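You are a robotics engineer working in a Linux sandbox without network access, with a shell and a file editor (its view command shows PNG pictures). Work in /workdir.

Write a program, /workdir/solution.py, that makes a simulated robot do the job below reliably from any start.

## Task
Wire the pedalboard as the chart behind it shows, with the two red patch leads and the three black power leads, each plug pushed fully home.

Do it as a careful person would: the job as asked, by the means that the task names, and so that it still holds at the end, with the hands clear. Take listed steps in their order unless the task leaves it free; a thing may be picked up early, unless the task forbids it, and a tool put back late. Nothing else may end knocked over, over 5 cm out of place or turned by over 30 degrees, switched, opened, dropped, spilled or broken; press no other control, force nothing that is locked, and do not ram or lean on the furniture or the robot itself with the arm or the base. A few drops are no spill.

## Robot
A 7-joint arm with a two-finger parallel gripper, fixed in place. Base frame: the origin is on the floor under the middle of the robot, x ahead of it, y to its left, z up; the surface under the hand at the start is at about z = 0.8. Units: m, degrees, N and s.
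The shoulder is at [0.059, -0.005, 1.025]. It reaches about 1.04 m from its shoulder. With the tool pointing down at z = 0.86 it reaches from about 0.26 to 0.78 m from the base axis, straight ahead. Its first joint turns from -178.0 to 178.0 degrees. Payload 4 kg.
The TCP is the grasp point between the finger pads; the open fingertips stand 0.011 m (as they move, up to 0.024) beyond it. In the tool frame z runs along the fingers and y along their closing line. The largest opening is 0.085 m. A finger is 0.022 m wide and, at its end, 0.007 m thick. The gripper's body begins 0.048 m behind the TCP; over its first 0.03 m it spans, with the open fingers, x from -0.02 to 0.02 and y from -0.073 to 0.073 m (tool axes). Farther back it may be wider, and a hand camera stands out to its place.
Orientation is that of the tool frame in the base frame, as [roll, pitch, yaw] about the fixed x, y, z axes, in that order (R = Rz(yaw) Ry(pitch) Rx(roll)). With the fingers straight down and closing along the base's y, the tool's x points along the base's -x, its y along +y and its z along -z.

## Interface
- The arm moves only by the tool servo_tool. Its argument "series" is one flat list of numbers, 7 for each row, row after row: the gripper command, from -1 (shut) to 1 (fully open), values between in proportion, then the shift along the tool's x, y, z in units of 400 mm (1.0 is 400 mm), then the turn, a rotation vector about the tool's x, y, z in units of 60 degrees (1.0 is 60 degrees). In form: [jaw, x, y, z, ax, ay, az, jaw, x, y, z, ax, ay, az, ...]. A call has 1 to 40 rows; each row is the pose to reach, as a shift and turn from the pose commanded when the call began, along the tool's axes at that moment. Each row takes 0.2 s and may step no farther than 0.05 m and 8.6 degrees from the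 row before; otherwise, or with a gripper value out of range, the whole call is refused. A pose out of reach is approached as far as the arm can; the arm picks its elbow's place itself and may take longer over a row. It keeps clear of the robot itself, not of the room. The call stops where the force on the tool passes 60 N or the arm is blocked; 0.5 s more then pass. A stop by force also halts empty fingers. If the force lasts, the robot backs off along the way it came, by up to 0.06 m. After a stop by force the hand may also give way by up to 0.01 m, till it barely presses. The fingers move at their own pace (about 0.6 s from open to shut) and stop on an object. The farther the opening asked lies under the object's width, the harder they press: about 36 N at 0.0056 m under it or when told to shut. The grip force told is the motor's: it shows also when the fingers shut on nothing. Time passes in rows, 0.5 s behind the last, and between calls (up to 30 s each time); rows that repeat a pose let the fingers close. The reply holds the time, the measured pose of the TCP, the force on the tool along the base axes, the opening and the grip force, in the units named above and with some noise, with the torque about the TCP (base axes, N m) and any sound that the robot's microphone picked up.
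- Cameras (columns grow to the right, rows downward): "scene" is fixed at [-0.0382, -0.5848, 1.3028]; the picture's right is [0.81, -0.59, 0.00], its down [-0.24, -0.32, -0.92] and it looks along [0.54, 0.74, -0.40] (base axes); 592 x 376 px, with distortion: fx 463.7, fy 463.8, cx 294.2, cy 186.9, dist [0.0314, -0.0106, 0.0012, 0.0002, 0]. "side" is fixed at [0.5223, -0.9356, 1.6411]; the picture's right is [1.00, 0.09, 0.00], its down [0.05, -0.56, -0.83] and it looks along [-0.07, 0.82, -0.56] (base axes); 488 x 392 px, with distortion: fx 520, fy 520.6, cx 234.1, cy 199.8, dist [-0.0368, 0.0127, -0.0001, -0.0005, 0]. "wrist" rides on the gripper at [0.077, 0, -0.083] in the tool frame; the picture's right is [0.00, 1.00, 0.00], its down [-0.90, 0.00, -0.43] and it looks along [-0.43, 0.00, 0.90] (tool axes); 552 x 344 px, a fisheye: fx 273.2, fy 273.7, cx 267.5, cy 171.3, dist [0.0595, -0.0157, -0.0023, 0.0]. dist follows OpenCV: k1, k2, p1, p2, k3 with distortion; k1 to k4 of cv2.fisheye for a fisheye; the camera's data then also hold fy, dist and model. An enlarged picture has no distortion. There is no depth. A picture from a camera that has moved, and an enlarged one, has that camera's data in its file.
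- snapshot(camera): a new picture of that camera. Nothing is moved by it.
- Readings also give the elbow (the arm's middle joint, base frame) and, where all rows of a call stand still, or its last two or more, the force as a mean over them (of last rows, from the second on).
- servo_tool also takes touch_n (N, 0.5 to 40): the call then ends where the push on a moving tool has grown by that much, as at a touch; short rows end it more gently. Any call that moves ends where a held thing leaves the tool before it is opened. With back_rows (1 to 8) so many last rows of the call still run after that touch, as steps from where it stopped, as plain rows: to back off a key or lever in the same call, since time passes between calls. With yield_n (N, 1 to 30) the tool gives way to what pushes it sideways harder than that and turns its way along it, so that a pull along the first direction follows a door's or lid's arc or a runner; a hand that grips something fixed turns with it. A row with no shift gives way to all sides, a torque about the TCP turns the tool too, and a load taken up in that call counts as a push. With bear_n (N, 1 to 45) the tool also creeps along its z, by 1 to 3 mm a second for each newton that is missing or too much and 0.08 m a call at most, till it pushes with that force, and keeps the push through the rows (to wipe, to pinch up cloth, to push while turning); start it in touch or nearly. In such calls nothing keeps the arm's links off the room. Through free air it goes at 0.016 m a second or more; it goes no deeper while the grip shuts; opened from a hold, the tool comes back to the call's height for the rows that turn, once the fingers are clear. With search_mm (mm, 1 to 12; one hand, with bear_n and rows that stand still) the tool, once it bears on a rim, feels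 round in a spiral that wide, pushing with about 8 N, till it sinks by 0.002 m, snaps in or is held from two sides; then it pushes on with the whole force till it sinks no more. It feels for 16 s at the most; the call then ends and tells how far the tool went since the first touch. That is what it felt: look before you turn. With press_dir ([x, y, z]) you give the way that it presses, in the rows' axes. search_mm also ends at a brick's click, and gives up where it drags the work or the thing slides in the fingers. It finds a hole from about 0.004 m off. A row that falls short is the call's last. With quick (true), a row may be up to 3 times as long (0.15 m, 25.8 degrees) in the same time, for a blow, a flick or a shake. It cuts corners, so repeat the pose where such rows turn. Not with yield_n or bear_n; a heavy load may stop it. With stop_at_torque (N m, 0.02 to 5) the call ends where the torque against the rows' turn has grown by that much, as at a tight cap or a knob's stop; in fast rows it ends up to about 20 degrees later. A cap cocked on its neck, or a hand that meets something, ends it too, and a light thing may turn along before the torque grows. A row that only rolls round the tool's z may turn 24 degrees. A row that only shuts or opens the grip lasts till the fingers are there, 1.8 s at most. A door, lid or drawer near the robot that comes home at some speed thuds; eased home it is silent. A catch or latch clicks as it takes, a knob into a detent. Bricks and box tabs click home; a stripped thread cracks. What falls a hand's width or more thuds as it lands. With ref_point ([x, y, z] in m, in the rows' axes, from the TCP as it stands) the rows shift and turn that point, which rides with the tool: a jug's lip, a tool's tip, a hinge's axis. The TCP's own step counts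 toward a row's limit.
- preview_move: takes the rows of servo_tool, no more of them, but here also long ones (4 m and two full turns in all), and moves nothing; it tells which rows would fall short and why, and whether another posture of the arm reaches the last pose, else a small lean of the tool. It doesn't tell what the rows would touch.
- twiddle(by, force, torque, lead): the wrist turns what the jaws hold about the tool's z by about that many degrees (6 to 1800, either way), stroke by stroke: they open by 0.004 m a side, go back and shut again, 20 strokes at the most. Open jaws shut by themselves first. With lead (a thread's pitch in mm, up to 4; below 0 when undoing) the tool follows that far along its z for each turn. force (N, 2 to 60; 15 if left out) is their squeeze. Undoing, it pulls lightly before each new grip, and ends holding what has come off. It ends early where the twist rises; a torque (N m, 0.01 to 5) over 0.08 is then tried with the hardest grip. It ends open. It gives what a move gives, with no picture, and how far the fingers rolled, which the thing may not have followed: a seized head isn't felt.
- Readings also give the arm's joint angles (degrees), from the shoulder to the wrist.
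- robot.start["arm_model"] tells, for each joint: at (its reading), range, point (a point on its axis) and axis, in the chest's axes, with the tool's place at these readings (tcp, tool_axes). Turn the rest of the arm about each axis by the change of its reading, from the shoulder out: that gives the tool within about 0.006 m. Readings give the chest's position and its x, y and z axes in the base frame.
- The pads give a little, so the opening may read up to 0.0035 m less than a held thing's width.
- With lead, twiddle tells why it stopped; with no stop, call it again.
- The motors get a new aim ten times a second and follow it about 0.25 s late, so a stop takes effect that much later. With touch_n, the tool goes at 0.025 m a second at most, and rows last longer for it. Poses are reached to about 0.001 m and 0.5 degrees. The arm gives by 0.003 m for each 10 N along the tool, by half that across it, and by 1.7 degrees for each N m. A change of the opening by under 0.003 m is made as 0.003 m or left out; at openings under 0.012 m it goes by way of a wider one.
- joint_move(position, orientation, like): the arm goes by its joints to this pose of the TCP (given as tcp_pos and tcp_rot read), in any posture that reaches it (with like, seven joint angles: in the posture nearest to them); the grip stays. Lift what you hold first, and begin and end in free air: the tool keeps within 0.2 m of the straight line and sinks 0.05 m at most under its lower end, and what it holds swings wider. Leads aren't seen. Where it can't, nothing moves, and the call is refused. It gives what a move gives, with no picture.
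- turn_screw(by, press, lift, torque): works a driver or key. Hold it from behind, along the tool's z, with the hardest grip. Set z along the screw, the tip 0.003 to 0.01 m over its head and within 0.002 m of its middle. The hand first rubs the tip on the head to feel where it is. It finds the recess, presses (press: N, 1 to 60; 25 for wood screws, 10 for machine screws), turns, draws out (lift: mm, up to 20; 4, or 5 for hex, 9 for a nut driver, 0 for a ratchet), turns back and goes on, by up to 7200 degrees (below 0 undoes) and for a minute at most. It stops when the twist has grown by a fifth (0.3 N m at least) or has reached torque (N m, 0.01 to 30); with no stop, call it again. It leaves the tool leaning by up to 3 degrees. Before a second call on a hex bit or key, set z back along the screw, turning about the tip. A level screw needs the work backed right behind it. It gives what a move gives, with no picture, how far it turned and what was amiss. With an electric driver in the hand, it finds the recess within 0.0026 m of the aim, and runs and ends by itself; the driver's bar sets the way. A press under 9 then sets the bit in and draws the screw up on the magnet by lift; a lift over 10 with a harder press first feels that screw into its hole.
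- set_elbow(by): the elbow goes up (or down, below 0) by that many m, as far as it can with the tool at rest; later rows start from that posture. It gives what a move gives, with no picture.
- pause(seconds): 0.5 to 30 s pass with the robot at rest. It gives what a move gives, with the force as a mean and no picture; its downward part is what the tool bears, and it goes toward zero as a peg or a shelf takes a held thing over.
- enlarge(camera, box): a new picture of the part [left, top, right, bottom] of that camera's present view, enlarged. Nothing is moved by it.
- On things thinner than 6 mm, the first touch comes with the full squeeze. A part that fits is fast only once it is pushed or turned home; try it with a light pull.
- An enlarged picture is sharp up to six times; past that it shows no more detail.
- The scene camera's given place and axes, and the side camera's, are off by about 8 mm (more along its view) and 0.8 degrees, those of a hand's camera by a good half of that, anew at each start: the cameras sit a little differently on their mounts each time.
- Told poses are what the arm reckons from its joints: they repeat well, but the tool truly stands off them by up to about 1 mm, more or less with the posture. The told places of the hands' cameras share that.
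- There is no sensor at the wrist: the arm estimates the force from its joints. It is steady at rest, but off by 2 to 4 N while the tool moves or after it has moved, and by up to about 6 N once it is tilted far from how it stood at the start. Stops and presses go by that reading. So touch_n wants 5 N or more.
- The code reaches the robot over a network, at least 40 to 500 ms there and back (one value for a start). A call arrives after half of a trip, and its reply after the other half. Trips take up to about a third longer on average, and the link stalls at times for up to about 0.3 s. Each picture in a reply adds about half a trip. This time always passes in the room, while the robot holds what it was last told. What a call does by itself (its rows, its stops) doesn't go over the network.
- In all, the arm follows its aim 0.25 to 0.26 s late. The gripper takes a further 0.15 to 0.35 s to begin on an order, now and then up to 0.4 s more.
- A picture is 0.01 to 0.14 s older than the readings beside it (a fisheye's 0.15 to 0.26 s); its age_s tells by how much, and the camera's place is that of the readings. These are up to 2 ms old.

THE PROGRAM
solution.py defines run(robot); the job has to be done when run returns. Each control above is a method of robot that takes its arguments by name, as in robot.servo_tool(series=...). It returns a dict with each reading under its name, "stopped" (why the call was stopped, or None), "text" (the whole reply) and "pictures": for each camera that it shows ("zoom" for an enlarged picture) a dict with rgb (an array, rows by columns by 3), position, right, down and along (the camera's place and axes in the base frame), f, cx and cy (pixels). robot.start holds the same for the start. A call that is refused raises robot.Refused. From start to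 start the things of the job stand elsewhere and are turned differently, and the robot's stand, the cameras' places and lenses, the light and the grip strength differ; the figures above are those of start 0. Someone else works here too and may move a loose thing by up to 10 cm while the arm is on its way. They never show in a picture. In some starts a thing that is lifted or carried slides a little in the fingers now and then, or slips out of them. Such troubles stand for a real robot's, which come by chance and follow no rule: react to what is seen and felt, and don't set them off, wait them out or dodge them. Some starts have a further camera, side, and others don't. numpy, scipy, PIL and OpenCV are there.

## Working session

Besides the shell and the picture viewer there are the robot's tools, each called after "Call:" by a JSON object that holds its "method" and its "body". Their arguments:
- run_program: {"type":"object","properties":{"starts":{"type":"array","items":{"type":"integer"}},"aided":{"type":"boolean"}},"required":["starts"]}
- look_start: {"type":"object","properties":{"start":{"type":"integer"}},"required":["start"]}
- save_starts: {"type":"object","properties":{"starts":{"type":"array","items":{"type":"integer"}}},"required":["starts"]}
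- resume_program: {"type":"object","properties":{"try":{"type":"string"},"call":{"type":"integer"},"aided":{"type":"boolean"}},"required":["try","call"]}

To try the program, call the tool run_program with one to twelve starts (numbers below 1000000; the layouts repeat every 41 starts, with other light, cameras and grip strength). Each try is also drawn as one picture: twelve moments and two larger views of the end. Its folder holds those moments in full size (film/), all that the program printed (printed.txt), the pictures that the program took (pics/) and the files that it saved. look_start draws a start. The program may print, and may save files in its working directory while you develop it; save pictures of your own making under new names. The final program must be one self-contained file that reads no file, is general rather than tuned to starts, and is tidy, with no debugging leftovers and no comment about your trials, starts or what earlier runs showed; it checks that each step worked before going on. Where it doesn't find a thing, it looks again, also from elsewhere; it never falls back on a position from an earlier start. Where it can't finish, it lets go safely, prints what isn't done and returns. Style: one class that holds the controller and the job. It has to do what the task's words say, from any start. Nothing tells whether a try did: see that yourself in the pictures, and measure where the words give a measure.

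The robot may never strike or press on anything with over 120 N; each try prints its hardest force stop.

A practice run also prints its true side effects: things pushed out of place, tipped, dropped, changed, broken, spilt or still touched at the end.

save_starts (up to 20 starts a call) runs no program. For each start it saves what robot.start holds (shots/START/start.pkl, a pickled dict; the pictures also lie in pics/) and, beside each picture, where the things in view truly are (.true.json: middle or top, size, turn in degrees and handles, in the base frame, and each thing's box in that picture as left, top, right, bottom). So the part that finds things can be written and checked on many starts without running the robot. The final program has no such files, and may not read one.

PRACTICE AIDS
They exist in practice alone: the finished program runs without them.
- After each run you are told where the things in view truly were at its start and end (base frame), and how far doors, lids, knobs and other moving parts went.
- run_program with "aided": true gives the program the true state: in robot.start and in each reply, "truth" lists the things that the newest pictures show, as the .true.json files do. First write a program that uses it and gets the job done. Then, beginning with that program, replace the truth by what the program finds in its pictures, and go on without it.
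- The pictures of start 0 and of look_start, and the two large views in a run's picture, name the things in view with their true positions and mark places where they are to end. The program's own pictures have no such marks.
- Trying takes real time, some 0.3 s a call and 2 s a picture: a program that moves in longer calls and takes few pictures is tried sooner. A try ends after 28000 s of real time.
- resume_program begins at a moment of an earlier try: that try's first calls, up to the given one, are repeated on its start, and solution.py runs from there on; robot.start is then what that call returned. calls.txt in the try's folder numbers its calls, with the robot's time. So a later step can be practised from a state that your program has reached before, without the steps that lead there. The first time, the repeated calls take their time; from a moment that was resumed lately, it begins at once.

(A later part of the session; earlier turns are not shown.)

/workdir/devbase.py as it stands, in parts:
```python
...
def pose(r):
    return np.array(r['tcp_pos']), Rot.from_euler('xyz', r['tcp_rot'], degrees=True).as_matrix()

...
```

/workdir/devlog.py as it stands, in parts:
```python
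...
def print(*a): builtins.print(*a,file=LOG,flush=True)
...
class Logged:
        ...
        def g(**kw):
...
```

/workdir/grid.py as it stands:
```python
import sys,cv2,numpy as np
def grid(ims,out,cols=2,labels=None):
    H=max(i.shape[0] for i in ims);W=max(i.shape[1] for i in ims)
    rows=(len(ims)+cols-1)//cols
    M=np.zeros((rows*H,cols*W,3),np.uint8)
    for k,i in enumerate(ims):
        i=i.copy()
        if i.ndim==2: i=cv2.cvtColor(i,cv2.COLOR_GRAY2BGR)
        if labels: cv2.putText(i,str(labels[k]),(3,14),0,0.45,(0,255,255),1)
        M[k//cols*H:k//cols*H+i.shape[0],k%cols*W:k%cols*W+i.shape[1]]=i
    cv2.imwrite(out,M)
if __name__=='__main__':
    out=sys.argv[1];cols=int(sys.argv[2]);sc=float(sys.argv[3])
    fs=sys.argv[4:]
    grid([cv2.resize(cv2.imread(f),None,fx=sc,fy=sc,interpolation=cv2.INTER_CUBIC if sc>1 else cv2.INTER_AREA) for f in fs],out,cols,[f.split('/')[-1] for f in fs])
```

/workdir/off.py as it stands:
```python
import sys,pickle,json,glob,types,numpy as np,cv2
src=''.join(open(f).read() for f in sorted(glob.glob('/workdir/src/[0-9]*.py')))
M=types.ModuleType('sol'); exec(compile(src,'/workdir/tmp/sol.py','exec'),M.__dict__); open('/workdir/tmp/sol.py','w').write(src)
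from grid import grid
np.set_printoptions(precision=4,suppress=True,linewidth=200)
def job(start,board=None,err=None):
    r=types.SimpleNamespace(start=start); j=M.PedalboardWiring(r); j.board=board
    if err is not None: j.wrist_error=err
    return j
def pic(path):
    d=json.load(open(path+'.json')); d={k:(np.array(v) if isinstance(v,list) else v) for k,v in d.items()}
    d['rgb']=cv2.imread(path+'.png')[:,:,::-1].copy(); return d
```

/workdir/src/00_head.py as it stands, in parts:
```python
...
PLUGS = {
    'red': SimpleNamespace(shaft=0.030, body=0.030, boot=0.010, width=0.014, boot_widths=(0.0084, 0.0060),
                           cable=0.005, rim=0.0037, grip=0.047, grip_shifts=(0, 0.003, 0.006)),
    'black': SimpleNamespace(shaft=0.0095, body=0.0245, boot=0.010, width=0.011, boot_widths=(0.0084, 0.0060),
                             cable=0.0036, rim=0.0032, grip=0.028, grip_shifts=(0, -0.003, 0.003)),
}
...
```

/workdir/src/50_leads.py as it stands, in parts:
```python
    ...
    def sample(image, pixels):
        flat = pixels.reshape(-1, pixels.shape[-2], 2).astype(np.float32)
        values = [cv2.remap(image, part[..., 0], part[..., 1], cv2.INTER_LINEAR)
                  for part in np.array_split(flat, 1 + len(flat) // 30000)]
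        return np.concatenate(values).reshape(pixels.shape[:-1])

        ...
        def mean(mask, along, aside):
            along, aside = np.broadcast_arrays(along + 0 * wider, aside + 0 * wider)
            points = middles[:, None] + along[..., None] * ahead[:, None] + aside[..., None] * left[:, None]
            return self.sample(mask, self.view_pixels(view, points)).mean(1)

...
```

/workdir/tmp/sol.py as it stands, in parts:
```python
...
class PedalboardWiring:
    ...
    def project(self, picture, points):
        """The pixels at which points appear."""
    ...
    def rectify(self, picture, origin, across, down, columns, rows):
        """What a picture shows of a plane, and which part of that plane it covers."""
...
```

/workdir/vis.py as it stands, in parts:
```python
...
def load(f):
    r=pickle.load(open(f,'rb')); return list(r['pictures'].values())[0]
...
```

```bash
cd /workdir && cat > t_grip0.py <<'EOF'
from off import *
G=pickle.load(open('runs/018_start16/grips.pkl','rb')); H=pickle.load(open('runs/018_start5/grips.pkl','rb'))
ims=[G[0],G[1],G[2],G[3],G[4],G[5],H[-2],H[-1]]
print([g['pic']['rgb'].shape for g in ims],[g['pic']['f'] for g in ims])
out=np.hstack([g['pic']['rgb'][:,g['pic']['rgb'].shape[1]//2-100:g['pic']['rgb'].shape[1]//2+100] for g in ims])
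cv2.imwrite('tmp/g.png',out[:,:,::-1])
EOF
python3 t_grip0.py; f() { sed -e 's/rot=.*F=/F=/' -e 's/q=\[[^]]*\]//' -e 's/.press_dir.: \[[^]]*\]//' -e 's/the force on the tool changed.*got/TOUCH/' -e "s/'mean force'/mf/" | cut -c1-200; }; grep -A8 HOLE runs/018_start16/log.txt | f | sed -n 1,20p;  grep -A8 HOLE runs/018_start7/log.txt | f | sed -n 41,49p
```

```text
[(552, 552, 3), (552, 552, 3), (552, 552, 3), (552, 552, 3), (552, 552, 3), (552, 552, 3), (552, 552, 3), (552, 552, 3)] [867.9, 867.9, 867.9, 867.9, 867.9, 867.9, 859.8, 859.8]
HOLE [-0.3  0.4 -0.4]
  #47 t98.1 servo5  b=[-0.0531 -0.1684  0.0697] F=[-1.0, 0.1, -1.1] op=0.0135   {mf: [-0.78, 0.15, -0.62]}
  #48 t101.2 servo18 {'touch_n': 5} b=[-0.0328 -0.1688  0.0698] F=[2.8, 2.1, -1.0] op=0.0135  stopped in row 12: TOUCH"}
  #49 t103.6 servo8 {'bear_n': 11, } b=[-0.0267 -0.1688  0.0703] F=[-7.2, -8.4, 2.4] op=0.0135   {mf: [-5.04, -6.48, 1.94]}
  #50 t106.7 servo12 {'bear_n': 14, } b=[-0.0214 -0.1686  0.0702] F=[-8.5, -8.7, 2.0] op=0.0135   {mf: [-7.9, -9.06, 1.95]}
  #51 t109.9 servo12 {'bear_n': 17, } b=[-0.0161 -0.1686  0.0701] F=[-11.6, -11.2, 4.3] op=0.0135   {mf: [-10.67, -10.16, 3.33], 'heard': 'snap'}
PUSH True depth 0.0300 F -16.1
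  #52 t112.2 servo8 {'bear_n': 3, } b=[-0.0163 -0.1685  0.0697] F=[-3.8, -2.7, 0.9] op=0.0135   {mf: [-3.7, -2.87, 0.93]}
  #53 t114.1 servo2  b=[-0.0163 -0.1685  0.0697] F=[-1.0, 0.1, 0.2] op=0.0224   {mf: [-1.06, -0.01, 0.06]}
--
HOLE [-3.5 -0.1 -4.9]
  #75 t158.8 servo5  b=[-0.0565  0.0442  0.0624] F=[0.1, -0.2, -1.5] op=0.0135   {mf: [0.04, -0.06, -1.18]}
  #76 t162.0 servo18 {'touch_n': 5} b=[-0.0364  0.0444  0.0615] F=[-1.2, 1.1, 0.0] op=0.0135  stopped in row 12: TOUCH"}
  #77 t164.3 servo8 {'bear_n': 11, } b=[-0.0338  0.0446  0.0621] F=[-8.2, -7.8, 1.5] op=0.0135   {mf: [-7.56, -6.69, 1.04]}
  #78 t167.4 servo12 {'bear_n': 14, } b=[-0.0314  0.0447  0.0625] F=[-9.1, -10.9, 2.2] op=0.0135   {mf: [-8.77, -9.62, 1.99]}
  #79 t170.6 servo12 {'bear_n': 17, } b=[-0.028   0.0448  0.0628] F=[-9.8, -11.0, 4.9] op=0.0135   {mf: [-10.09, -11.86, 3.38]}
  #80 t173.7 servo12 {'bear_n': 21, } b=[-0.0189  0.0447  0.0633] F=[-12.8, -12.0, 3.4] op=0.0135   {mf: [-12.15, -13.03, 3.6]}
  #81 t176.8 servo12 {'bear_n': 26, } b=[-0.0146  0.0449  0.0633] F=[-17.8, -19.4, 4.9] op=0.0135   {mf: [-16.8, -17.84, 4.39], 'heard': 'snap'}
PUSH True depth 0.0318 F -26.3
--
HOLE [0.9 1.8 1.1]
  #179 t352.4 servo5  b=[-0.0332 -0.0607  0.0703] F=[-0.9, 0.1, 0.2] op=0.0107   {mf: [-0.68, 0.1, 0.25]}
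  #180 t354.6 servo8 {'touch_n': 5} b=[-0.0225 -0.0613  0.07  ] F=[-2.4, -2.1, -0.4] op=0.0107   
  #181 t356.8 servo8 {'bear_n': 11, } b=[-0.0189 -0.0614  0.0701] F=[-7.8, -7.8, 3.4] op=0.0107   {mf: [-6.78, -6.03, 2.64]}
  #182 t359.8 servo12 {'bear_n': 14, } b=[-0.014  -0.0613  0.0699] F=[-9.7, -9.4, 3.0] op=0.0107   {mf: [-8.5, -8.4, 3.56], 'heard': 'snap'}
PUSH True depth 0.0137 F -13.5
  #183 t362.0 servo8 {'bear_n': 3, } b=[-0.0142 -0.0612  0.0697] F=[-1.4, -2.6, 0.5] op=0.0107   {mf: [-2.26, -3.28, 0.73]}
  #184 t363.4 servo2  b=[-0.0128 -0.0602  0.0706] F=[-0.9, -0.1, 0.6] op=0.0196   {mf: [-1.02, -0.73, 0.48]}
  #185 t365.4 servo7  b=[-0.0125 -0.0599  0.1306] F=[-0.3, 1.5, -1.6] op=0.0196   {mf: [-0.45, 1.47, -1.37]}
```

View /workdir/tmp/g.png

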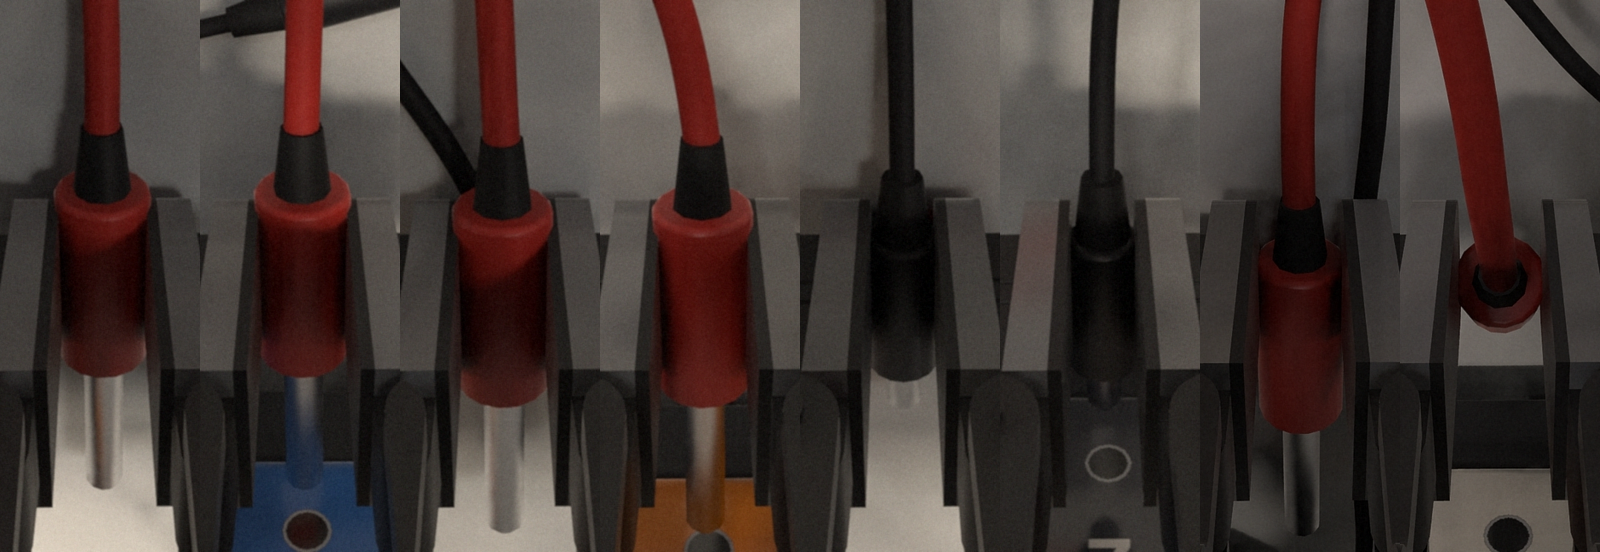

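```bash
cd /workdir && cat > f.sh <<'EOF'
sed -e 's/rot=.*F=/F=/' -e 's/q=\[[^]]*\]//' -e 's/.press_dir.: \[[^]]*\]//' -e 's/the force on the tool changed.*got/TOUCH/' -e "s/{'mean force': \[[^]]*\]/{/" | cut -c1-${1:-200}
EOF
chmod +x f.sh; awk '/^STEP 10/,0' runs/018_start16/log.txt | ./f.sh 260 | tail -19; python3 grid.py tmp/g.png 2 0.6 runs/018_start16/v0[89].png runs/018_start16/v1[01].png; ls runs/018_start16/film
```

```text
  #277 enlarge {'camera': 'wrist', 'box': [134, 92, 286, 112]}
PLAN 1.33
GRASP err (array([2.1, 0.1, 0.3]), 88) sup 0.63 raw [-0.0018 -3.6155] cost 1.33 pose [-3.6155  0.    ] op 0.024
  #278 t588.4 servo6  b=[-0.088   0.0679  0.1302] F=[0.0, 1.2, -0.6] op=0.0235   {}
  #279 t593.3 servo21 {'touch_n': 10} b=[-0.0876  0.0676  0.0352] F=[-0.7, 0.3, -0.1] op=0.0235   
  #280 t596.1 servo10 {'touch_n': 6} b=[-0.087   0.0679  0.028 ] F=[-0.5, 0.6, 2.0] op=0.0235   
  #281 t598.3 servo2  b=[-0.0875  0.0668  0.0299] F=[-0.2, -1.9, 7.2] op=0.0132   {}
HELD namespace(colour='red', tip=array([-0.0523,  0.    ,  0.0216]), lean=0, opening=0.0132)
  #282 enlarge {'camera': 'wrist', 'box': [182, 222, 348, 242]}
GRIP 76 inhand true centre [-16.   -1.3  22. ] tilt 90 hand tilt -3.5
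  #283 t601.1 servo9  b=[-0.0873  0.0668  0.1229] F=[1.2, 1.4, -13.6] op=0.0019   {}
  #284 t602.8 servo5  b=[-0.0867  0.0674  0.1301] F=[0.9, 2.4, -15.1] op=0.0019   {}
  #285 t605.5 servo10  b=[-0.1217  0.0009  0.3142] F=[-0.6, 1.8, 0.4] op=0.0853   {}
  #286 t606.5 joint0  b=[-0.1204 -0.0002  0.3105] F=[-1.2, 1.9, 0.9] op=0.0853   
  #287 enlarge {'camera': 'wrist', 'box': [0, 58, 179, 78]}
  #288 enlarge {'camera': 'wrist', 'box': [350, 56, 540, 76]}
  #289 enlarge {'camera': 'wrist', 'box': [139, 44, 388, 64]}
PLUGS 11 [('r', [-0.051, 0.165], 7, 0.82, 1.5, False), ('r', [-0.052, 0.086], 0, 0.82, 1.5, False), ('b', [-0.087, -0.163], 106, 0.88, 2.1, False), ('b', [-0.02, -0.054], 5, 0.77, 7.1, False), ('b', [-0.053, 0.185], -81, 0.74, 7.1, False), ('b', [-0.132, -0.17
UNFINISHED a plug could not be taken [9, 5, 7, 4, 6, 1, 2]
00_0s.png
01_28s.png
02_60s.png
03_87s.png
04_114s.png
05_143s.png
06_195s.png
07_244s.png
08_307s.png
09_382s.png
10_499s.png
11_608s.png
```

View /workdir/tmp/g.png

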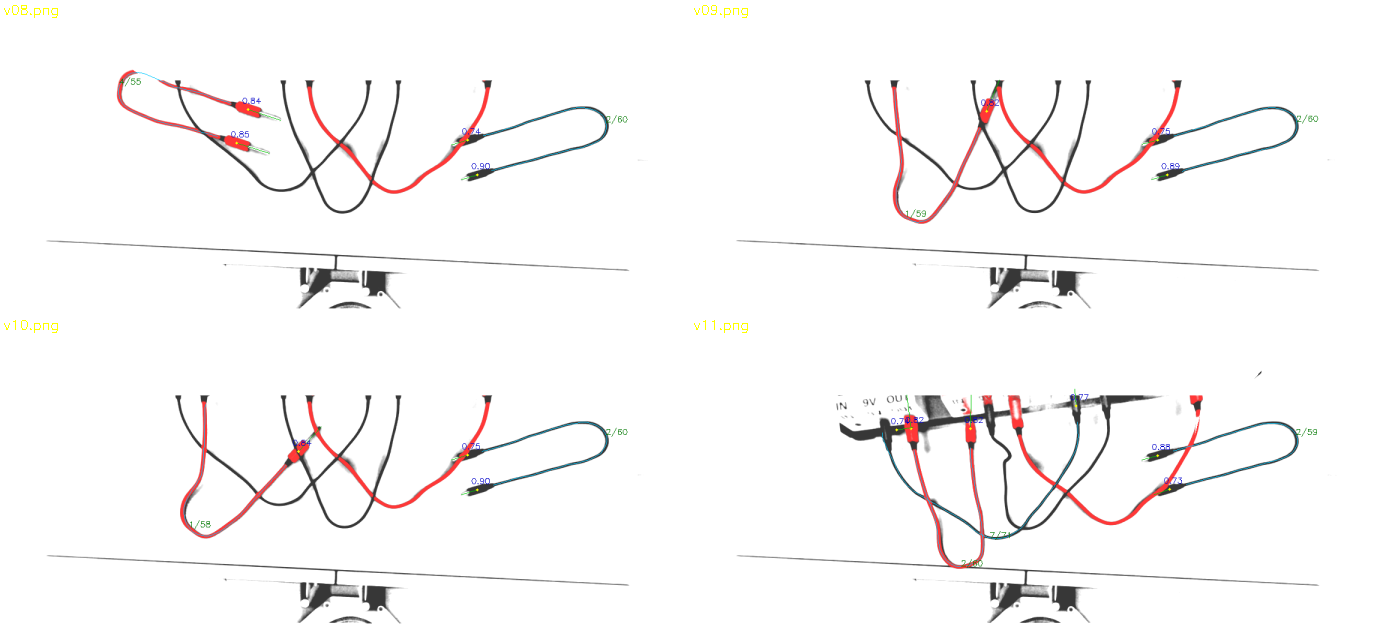

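```bash
cd /workdir && cat > src/67_inhand.py <<'EOF'
    # ------------------------------------------------------------------ the plug in the fingers

    @staticmethod
    def held_outline(colour):
        """Edges of a plug as the hand camera sees them: (back from tip, aside, up), outward way and part."""
        shape = PLUGS[colour]
        radius, shoulder = shape.width / 2, shape.shaft + shape.body
        end, (thick, thin) = shoulder + shape.boot, np.divide(shape.boot_widths, 2)
        edges = []

        def arc(back, size, angles, way, part):
            for angle in np.radians(angles):
                edges.append(([back, size * np.sin(angle), size * np.cos(angle)], way, part))

        for sign in (-1, 1):
            for share in np.linspace(0.55, 0.9, 4):
                edges.append(([shoulder + share * shape.boot, sign * (thick + share * (thin - thick)), 0],
                              [0, sign, 0], 'boot'))
        arc(shape.shaft + 0.0003, radius - 0.0003, np.linspace(-45, 45, 9), [-1, 0, 0], 'front')
        arc(shoulder - 0.0003, radius - 0.0003, [-128, -120, -112, 112, 120, 128], [1, 0, 0], 'shoulder')
        if colour == 'red':
            arc(end, shape.cable / 2, np.linspace(-50, 50, 7), [1, 0, 0], 'end')
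            arc(shoulder, thick, np.linspace(-50, 50, 7), [-1, 0, 0], 'root')
        else:
            arc(end, thin, [-128, -122, 122, 128], [1, 0, 0], 'end')
        return [np.array(column) for column in zip(*edges)]

    def see_grip(self, picture, held, reach=0.016):
        """Where the held plug is: its tip in the tool frame, its pitch in the fingers and the edges' support."""
        local, ways, parts = self.held_outline(held.colour)
        red, green, _ = cv2.split(cv2.GaussianBlur(picture['rgb'].astype(np.float32), (0, 0), 1.0))
        darkness, redness = -np.log(red + 12), 3 * (red - green) / (red + green + 30)
        channels = {part: redness if held.colour == 'red' and part in ('front', 'shoulder') else darkness
                    for part in set(parts)}

        def tool_points(points, changes):
            pitch = np.radians(changes[:, 2:] - held.lean)
            back, up = points[:, 0] - PLUGS[held.colour].grip, points[:, 2]
            grip = held.tip + PLUGS[held.colour].grip * np.array([np.cos(np.radians(held.lean)), 0,
                                                                  -np.sin(np.radians(held.lean))])
            return np.stack([grip[0] + changes[:, :1] + back * np.cos(pitch) + up * np.sin(pitch),
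                             points[:, 1] + 0 * pitch,
                             grip[2] + changes[:, 1:2] + back * np.sin(pitch) - up * np.cos(pitch)], -1)

        best, spans, steps = np.zeros(3), np.array([reach, 0.006, 15]), np.array([0.0005, 0.001, 1.5])
        for blur in (0.0005, 0.0003):
            grids = np.meshgrid(*(np.arange(-span, span + step / 2, step) for span, step in zip(spans, steps)))
            changes = best + np.column_stack([grid.ravel() for grid in grids])
            inner, outer = (self.project(picture, self.pose[:3] + tool_points(local + side * blur * ways, changes)
                                         @ self.axes.T) for side in (-1, 1))
            steep = np.array([np.tanh((self.sample(channel, inner[:, parts == part])
                                       - self.sample(channel, outer[:, parts == part])) / 0.5).mean(1)
                              for part, channel in channels.items()])
            scores = steep.mean(0) - 0.04 * np.log1p((changes / [0.006, 0.002, 3]) ** 2).sum(1)
            index = scores.argmax()
            best, spans, steps = changes[index], 2 * steps, steps / 5
        return tool_points(np.zeros((1, 3)), best[None])[0, 0], best, dict(zip(channels, steep[:, index].round(2)))

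EOF
cat > t_grip.py <<'EOF'
from off import *
import time
start=pickle.load(open('shots/1/start.pkl','rb'))
rows=[];ims=[]
for d in sorted(sum([glob.glob('runs/%s_*'%a) for a in sys.argv[1:]],[])):
    for k,g in enumerate(pickle.load(open(d+'/grips.pkl','rb'))):
        j=job(start,g['board']); j.pose=g['pose']; j.axes=g['axes']; h=types.SimpleNamespace(**g['held'])
        t=time.time(); tip,ch,st=j.see_grip(g['pic'],h); t=time.time()-t
        c=j.axes.T@(g['truth'][1]-j.pose[:3]); L=0.035 if h.colour=='red' else 0.022
        p=np.radians(ch[2]-h.lean); ce=tip+L*np.array([np.cos(p),0,np.sin(p)])
        e=(ce-c)*1000; wp=ch[2]-h.lean+g['pose'][4]
        rows.append((h.colour[0],g['pose'][2]>0.85,e[0],e[2],wp,g['truth'][2]-90,min(st.values()),np.mean(list(st.values()))))
        if abs(e[0])>1.5 or abs(e[2])>1.5 or abs(abs(wp)-abs(g['truth'][2]-90))>2: print(d[5:],k,h.colour,'err',e[[0,2]].round(1),'ch',(ch*[1000,1000,1]).round(1),'pitch %.1f'%wp,g['truth'][2]-90,{k:float(v) for k,v in sorted(st.items())})
for c in 'rb':
    for up in (0,1):
        R=np.array([r[2:] for r in rows if r[0]==c and r[1]==up]); print(c,up,len(R),'med',np.median(R,0).round(2),'mad',(1.48*np.median(abs(R-np.median(R,0)),0)).round(2))
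print(t)
EOF
python3 t_grip.py 018
```

```text
018_start1 0 red err [-1.4  1.7] ch [-0.3  1.6 -0. ] pitch 0.2 0 {np.str_('boot'): 0.9399999976158142, np.str_('end'): 0.9300000071525574, np.str_('front'): 0.8500000238418579, np.str_('root'): 0.9200000166893005, np.str_('shoulder'): 0.7799999713897705}
018_start1 4 black err [-2.9  3.5] ch [-2.2  4.   0.3] pitch 0.3 0 {np.str_('boot'): 0.8299999833106995, np.str_('end'): 0.9200000166893005, np.str_('front'): 0.8799999952316284, np.str_('shoulder'): 0.5099999904632568}
018_start1 5 black err [ 2.3 -0.3] ch [3.8 0.4 0.6] pitch 0.7 0 {np.str_('boot'): 0.27000001072883606, np.str_('end'): 0.029999999329447746, np.str_('front'): 0.009999999776482582, np.str_('shoulder'): 0.3100000023841858}
018_start1 6 black err [-2.4  3.1] ch [-1.9  3.6 -0.3] pitch -0.3 0 {np.str_('boot'): 0.8600000143051147, np.str_('end'): 0.9399999976158142, np.str_('front'): 0.8899999856948853, np.str_('shoulder'): 0.47999998927116394}
018_start1 7 black err [ 2.9 -4.4] ch [ 4.5 -4.4 -7.2] pitch -7.1 0 {np.str_('boot'): 0.3799999952316284, np.str_('end'): 0.4699999988079071, np.str_('front'): 0.3499999940395355, np.str_('shoulder'): 0.3199999928474426}
018_start1 8 black err [-5.1  6.6] ch [-4.5  7.6  4.8] pitch 4.7 0 {np.str_('boot'): 0.30000001192092896, np.str_('end'): 0.8100000023841858, np.str_('front'): 0.8100000023841858, np.str_('shoulder'): 0.4099999964237213}
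018_start1 9 black err [ 2.8 -3.7] ch [ 4.4 -4.4 -6. ] pitch -6.1 1 {np.str_('boot'): 0.2800000011920929, np.str_('end'): 0.4300000071525574, np.str_('front'): 0.25, np.str_('shoulder'): 0.28999999165534973}
018_start1 10 black err [-3.5  4. ] ch [-2.9  4.6  0.6] pitch 0.6 0 {np.str_('boot'): 0.6600000262260437, np.str_('end'): 0.8999999761581421, np.str_('front'): 0.8799999952316284, np.str_('shoulder'): 0.5199999809265137}
018_start1 11 black err [ 2.8 -4. ] ch [ 3.7 -4.2 -6.3] pitch -6.0 0 {np.str_('boot'): 0.3799999952316284, np.str_('end'): 0.4399999976158142, np.str_('front'): 0.1599999964237213, np.str_('shoulder'): 0.3100000023841858}
018_start1 14 red err [-2.   0.9] ch [-0.2  1.8  0.9] pitch -5.2 -5 {np.str_('boot'): 0.18000000715255737, np.str_('end'): 0.9300000071525574, np.str_('front'): 0.7599999904632568, np.str_('root'): 0.9399999976158142, np.str_('shoulder'): 0.6299999952316284}
018_start1 16 black err [ 2.6 -1.5] ch [ 2.4 -1.  -0. ] pitch -0.0 0 {np.str_('boot'): 0.38999998569488525, np.str_('end'): 0.15000000596046448, np.str_('front'): 0.7099999785423279, np.str_('shoulder'): 0.11999999731779099}
018_start1 17 black err [-8.8 -1.6] ch [-8.9 -0.6  0.6] pitch 0.8 0 {np.str_('boot'): 0.44999998807907104, np.str_('end'): 0.3400000035762787, np.str_('front'): 0.09000000357627869, np.str_('shoulder'): 0.019999999552965164}
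018_start1 18 black err [-1.4  0.3] ch [ 0.   0.8 -2.7] pitch -16.1 -12 {np.str_('boot'): 0.9599999785423279, np.str_('end'): 0.949999988079071, np.str_('front'): 0.7699999809265137, np.str_('shoulder'): 0.5199999809265137}
018_start1 19 black err [ 1.7 -3. ] ch [ 3.5 -2.6 -5.1] pitch -5.2 1 {np.str_('boot'): 0.2800000011920929, np.str_('end'): 0.44999998807907104, np.str_('front'): 0.3799999952316284, np.str_('shoulder'): 0.30000001192092896}
018_start16 1 red err [-2.4  2.2] ch [-1.5  1.4  0.3] pitch 0.3 0 {np.str_('boot'): 0.8700000047683716, np.str_('end'): 0.949999988079071, np.str_('front'): 0.8199999928474426, np.str_('root'): 0.8700000047683716, np.str_('shoulder'): 0.7400000095367432}
018_start16 2 red err [-2.2  2.4] ch [-0.7 -0.4  4.8] pitch 4.5 3 {np.str_('boot'): 0.3799999952316284, np.str_('end'): 0.8999999761581421, np.str_('front'): 0.7099999785423279, np.str_('root'): 0.8600000143051147, np.str_('shoulder'): 0.7599999904632568}
018_start16 3 red err [-2.9  2.1] ch [-1.4 -0.6  5.4] pitch 5.3 4 {np.str_('boot'): 0.9399999976158142, np.str_('end'): 0.9300000071525574, np.str_('front'): 0.800000011920929, np.str_('root'): 0.9599999785423279, np.str_('shoulder'): 0.7599999904632568}
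018_start16 5 black err [-2.9  2.4] ch [-1.7  1.6 -1.2] pitch -1.4 0 {np.str_('boot'): 0.6600000262260437, np.str_('end'): 0.6899999976158142, np.str_('front'): 0.15000000596046448, np.str_('shoulder'): 0.5199999809265137}
018_start16 6 black err [ 1.9 -0.9] ch [ 1.5 -0.2  1.2] pitch 1.1 0 {np.str_('boot'): 0.3799999952316284, np.str_('end'): 0.05999999865889549, np.str_('front'): 0.6499999761581421, np.str_('shoulder'): 0.20999999344348907}
018_start16 7 black err [-2.7  2.2] ch [-2.3  1.8 -1.2] pitch -1.3 0 {np.str_('boot'): 0.8100000023841858, np.str_('end'): 0.8199999928474426, np.str_('front'): 0.38999998569488525, np.str_('shoulder'): 0.6200000047683716}
018_start16 9 black err [-3.   2.6] ch [-1.   2.4 -1.2] pitch -1.2 0 {np.str_('boot'): 0.8600000143051147, np.str_('end'): 0.8199999928474426, np.str_('front'): 0.17000000178813934, np.str_('shoulder'): 0.7099999785423279}
018_start16 10 black err [-2.7  2.7] ch [-2.   3.2 -0.3] pitch -0.4 0 {np.str_('boot'): 0.47999998927116394, np.str_('end'): 0.7799999713897705, np.str_('front'): 0.7699999809265137, np.str_('shoulder'): 0.0}
018_start16 11 black err [-3.9  3.3] ch [-2.7  3.  -0.3] pitch -0.1 1 {np.str_('boot'): 0.7799999713897705, np.str_('end'): 0.8700000047683716, np.str_('front'): 0.5, np.str_('shoulder'): 0.6399999856948853}
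018_start16 13 red err [-2.1  1.3] ch [0.5 1.8 0.9] pitch 1.0 1 {np.str_('boot'): 0.9200000166893005, np.str_('end'): 0.9300000071525574, np.str_('front'): 0.7400000095367432, np.str_('root'): 0.8999999761581421, np.str_('shoulder'): 0.6800000071525574}
018_start16 14 red err [-2.1  0.1] ch [-0.8  1.   2.7] pitch -0.8 0 {np.str_('boot'): 0.8500000238418579, np.str_('end'): 0.8999999761581421, np.str_('front'): 0.5199999809265137, np.str_('root'): 0.8700000047683716, np.str_('shoulder'): 0.5699999928474426}
018_start5 1 black err [-0.2 -0.2] ch [-0.7  0.  -2.4] pitch -2.4 0 {np.str_('boot'): 0.25999999046325684, np.str_('end'): 0.17000000178813934, np.str_('front'): 0.20999999344348907, np.str_('shoulder'): 0.28999999165534973}
018_start5 2 black err [-1.7  0.8] ch [-0.2  1.  -2.4] pitch -2.4 0 {np.str_('boot'): 0.49000000953674316, np.str_('end'): 0.5699999928474426, np.str_('front'): 0.6499999761581421, np.str_('shoulder'): 0.36000001430511475}
018_start5 6 red err [-2.8  1.1] ch [-0.4  2.4  1.5] pitch -5.9 -6 {np.str_('boot'): 0.6100000143051147, np.str_('end'): 0.9300000071525574, np.str_('front'): 0.8100000023841858, np.str_('root'): 0.949999988079071, np.str_('shoulder'): 0.6899999976158142}
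018_start5 8 black err [0.8 0.7] ch [ 0.1  1.  -2.1] pitch -2.2 0 {np.str_('boot'): 0.9100000262260437, np.str_('end'): 0.8799999952316284, np.str_('front'): 0.8600000143051147, np.str_('shoulder'): 0.14000000059604645}
018_start5 9 black err [-7.2 -1.2] ch [-8.  -1.   0.3] pitch 0.5 0 {np.str_('boot'): 0.25999999046325684, np.str_('end'): 0.3400000035762787, np.str_('front'): 0.05000000074505806, np.str_('shoulder'): 0.019999999552965164}
018_start5 10 black err [0.1 0.6] ch [-0.1  0.8 -2.7] pitch -2.7 0 {np.str_('boot'): 0.6299999952316284, np.str_('end'): 0.9200000166893005, np.str_('front'): 0.8399999737739563, np.str_('shoulder'): 0.07000000029802322}
018_start5 12 black err [-3.4  2.3] ch [-1.8  2.8 -0.3] pitch -0.4 0 {np.str_('boot'): 0.7200000286102295, np.str_('end'): 0.8399999737739563, np.str_('front'): 0.9200000166893005, np.str_('shoulder'): 0.12999999523162842}
018_start5 13 black err [0.4 0.2] ch [ 1.6 -0.4 -2.7] pitch -3.0 0 {np.str_('boot'): 0.17000000178813934, np.str_('end'): 0.4099999964237213, np.str_('front'): 0.12999999523162842, np.str_('shoulder'): 0.33000001311302185}
018_start5 14 black err [0.5 1.4] ch [ 0.   0.4 -3. ] pitch -2.6 0 {np.str_('boot'): 0.28999999165534973, np.str_('end'): 0.46000000834465027, np.str_('front'): 0.6200000047683716, np.str_('shoulder'): 0.029999999329447746}
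018_start5 19 red err [ 15.2 -15.3] ch [ 8.8  0.2 -0. ] pitch -0.0 -48 {np.str_('boot'): 0.029999999329447746, np.str_('end'): 0.029999999329447746, np.str_('front'): 0.5400000214576721, np.str_('root'): -0.009999999776482582, np.str_('shoulder'): 0.03999999910593033}
018_start7 0 black err [ 2.8 -1.9] ch [ 2.4 -1.2  1.5] pitch 1.4 0 {np.str_('boot'): 0.1899999976158142, np.str_('end'): 0.03999999910593033, np.str_('front'): 0.4399999976158142, np.str_('shoulder'): 0.18000000715255737}
018_start7 1 black err [ 3.  -0.1] ch [2.8 0.2 1.2] pitch 1.3 0 {np.str_('boot'): 0.3799999952316284, np.str_('end'): 0.0, np.str_('front'): 0.009999999776482582, np.str_('shoulder'): 0.41999998688697815}
018_start7 2 black err [-3.5  2.2] ch [-1.7  2.8 -0.6] pitch -1.0 0 {np.str_('boot'): 0.8799999952316284, np.str_('end'): 0.9300000071525574, np.str_('front'): 0.8700000047683716, np.str_('shoulder'): 0.27000001072883606}
018_start7 3 black err [ 2.4 -2.6] ch [ 3.8 -2.2  3.3] pitch 3.2 0 {np.str_('boot'): 0.25999999046325684, np.str_('end'): 0.12999999523162842, np.str_('front'): 0.47999998927116394, np.str_('shoulder'): 0.3100000023841858}
018_start7 6 red err [-0.5 -1. ] ch [ 1.7 -0.6 -0.9] pitch -5.1 -3 {np.str_('boot'): 0.14000000059604645, np.str_('end'): 0.7599999904632568, np.str_('front'): 0.6800000071525574, np.str_('root'): 0.699999988079071, np.str_('shoulder'): 0.4300000071525574}
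018_start7 7 red err [-0.4 -0.4] ch [ 1.2 -0.8  1.5] pitch 1.4 4 {np.str_('boot'): -0.009999999776482582, np.str_('end'): 0.6899999976158142, np.str_('front'): 0.6499999761581421, np.str_('root'): 0.6100000143051147, np.str_('shoulder'): 0.4399999976158142}
018_start7 8 black err [-2.1  0.5] ch [ 0.5  0.6 -2.7] pitch -2.5 0 {np.str_('boot'): 0.9100000262260437, np.str_('end'): 0.8799999952316284, np.str_('front'): 0.8899999856948853, np.str_('shoulder'): 0.1899999976158142}
018_start7 9 black err [-8.4  0.8] ch [-6.6  0.6 -1.2] pitch -1.3 0 {np.str_('boot'): 0.3199999928474426, np.str_('end'): 0.1899999976158142, np.str_('front'): 0.27000001072883606, np.str_('shoulder'): 0.20000000298023224}
018_start7 10 black err [-4.5  3.7] ch [-3.2  4.4  1.2] pitch 1.0 0 {np.str_('boot'): 0.7599999904632568, np.str_('end'): 0.9200000166893005, np.str_('front'): 0.8600000143051147, np.str_('shoulder'): 0.4000000059604645}
018_start7 11 black err [-9.8  1. ] ch [-8.6  0.6 -5.4] pitch -5.5 0 {np.str_('boot'): 0.4399999976158142, np.str_('end'): 0.4399999976158142, np.str_('front'): 0.4699999988079071, np.str_('shoulder'): 0.05999999865889549}
018_start7 12 red err [-2.1  1. ] ch [ 0.3  1.  -0.3] pitch -0.4 0 {np.str_('boot'): 0.6899999976158142, np.str_('end'): 0.9200000166893005, np.str_('front'): 0.8500000238418579, np.str_('root'): 0.7300000190734863, np.str_('shoulder'): 0.5799999833106995}
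018_start7 16 black err [ 1.8 -2.7] ch [ 3.5 -2.   1.8] pitch 1.7 0 {np.str_('boot'): 0.36000001430511475, np.str_('end'): 0.05999999865889549, np.str_('front'): 0.6299999952316284, np.str_('shoulder'): 0.15000000596046448}
018_start7 17 black err [-7.   0.5] ch [-6.   0.4 -0.6] pitch -0.6 0 {np.str_('boot'): 0.3799999952316284, np.str_('end'): 0.18000000715255737, np.str_('front'): 0.3199999928474426, np.str_('shoulder'): 0.23000000417232513}
018_start7 19 black err [-1.3 -0.4] ch [ 1.6 -0.8 -2.7] pitch -2.6 0 {np.str_('boot'): 0.23000000417232513, np.str_('end'): 0.4000000059604645, np.str_('front'): 0.2199999988079071, np.str_('shoulder'): 0.33000001311302185}
r 0 16 med [-0.72  0.65 -0.95  0.    0.16  0.61] mad [1.87 0.62 0.67 0.   0.35 0.21]
r 1 15 med [-0.43  0.26 -0.6   0.   -0.01  0.46] mad [0.52 0.6  1.63 0.   0.12 0.17]
b 0 22 med [-1.23  0.88 -0.65  0.    0.15  0.55] mad [2.5  2.02 2.37 0.   0.14 0.28]
b 1 22 med [-0.25 -0.14 -1.3   0.    0.16  0.29] mad [3.97 1.61 2.22 0.   0.12 0.09]
0.11794114112854004
```

```bash
cd /workdir && cat > t_grip1.py <<'EOF'
from off import *
start=pickle.load(open('shots/1/start.pkl','rb'))
ims=[]
for d,k in [('018_start1',4),('018_start1',5),('018_start1',6),('018_start1',7),('018_start7',0),('018_start7',1),('018_start5',8),('018_start5',9),('018_start1',0),('018_start7',5)]:
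    g=pickle.load(open('runs/'+d+'/grips.pkl','rb'))[k]; j=job(start,g['board']); j.pose=g['pose']; j.axes=g['axes']; h=types.SimpleNamespace(**g['held'])
    c=j.axes.T@(g['truth'][1]-j.pose[:3]); L=0.035 if h.colour=='red' else 0.022
    tip=np.array([c[0]-L,0,0.0206]); res=0.0001; top=0.056 if h.colour=='black' else 0.078
    o=j.pose[:3]+j.axes@(tip+[top,-0.008,0])
    im,_=j.rectify(g['pic'],o,j.axes[:,1]*res,-j.axes[:,0]*res,160,640)
    im=(255*(im/255.)**0.5).astype(np.uint8).copy()
    loc,w,parts=j.held_outline(h.colour)
    P=j.pose[:3]+(tip+loc*[1,1,-1])@j.axes.T; eye=g['pic']['position']; n=j.axes[:,2]
    H=eye+(P-eye)*(((o-eye)@n)/((P-eye)@n))[:,None]
    for p in H: cv2.circle(im,(int(round((p-o)@j.axes[:,1]/res)),int(round(-(p-o)@j.axes[:,0]/res))),1,(0,255,0),-1)
    ims.append(im); print((j.axes.T@(eye-j.pose[:3])*1000).round(1),end=' ')
cv2.imwrite('tmp/g.png',np.hstack(ims)[:,:,::-1])
EOF
python3 t_grip1.py
```

```text
[ 78.1  -4.7 -80.7] [ 77.9  -3.3 -81. ] [ 78.   -4.6 -80.6] [ 77.8  -3.4 -80.5] [ 79.6  -1.8 -82.8] [ 78.1  -1.7 -83. ] [ 79.1   0.6 -85.5] [ 77.6  -0.1 -86.1] [ 77.7  -4.5 -81.1] [ 77.9  -1.8 -82.5] 
```

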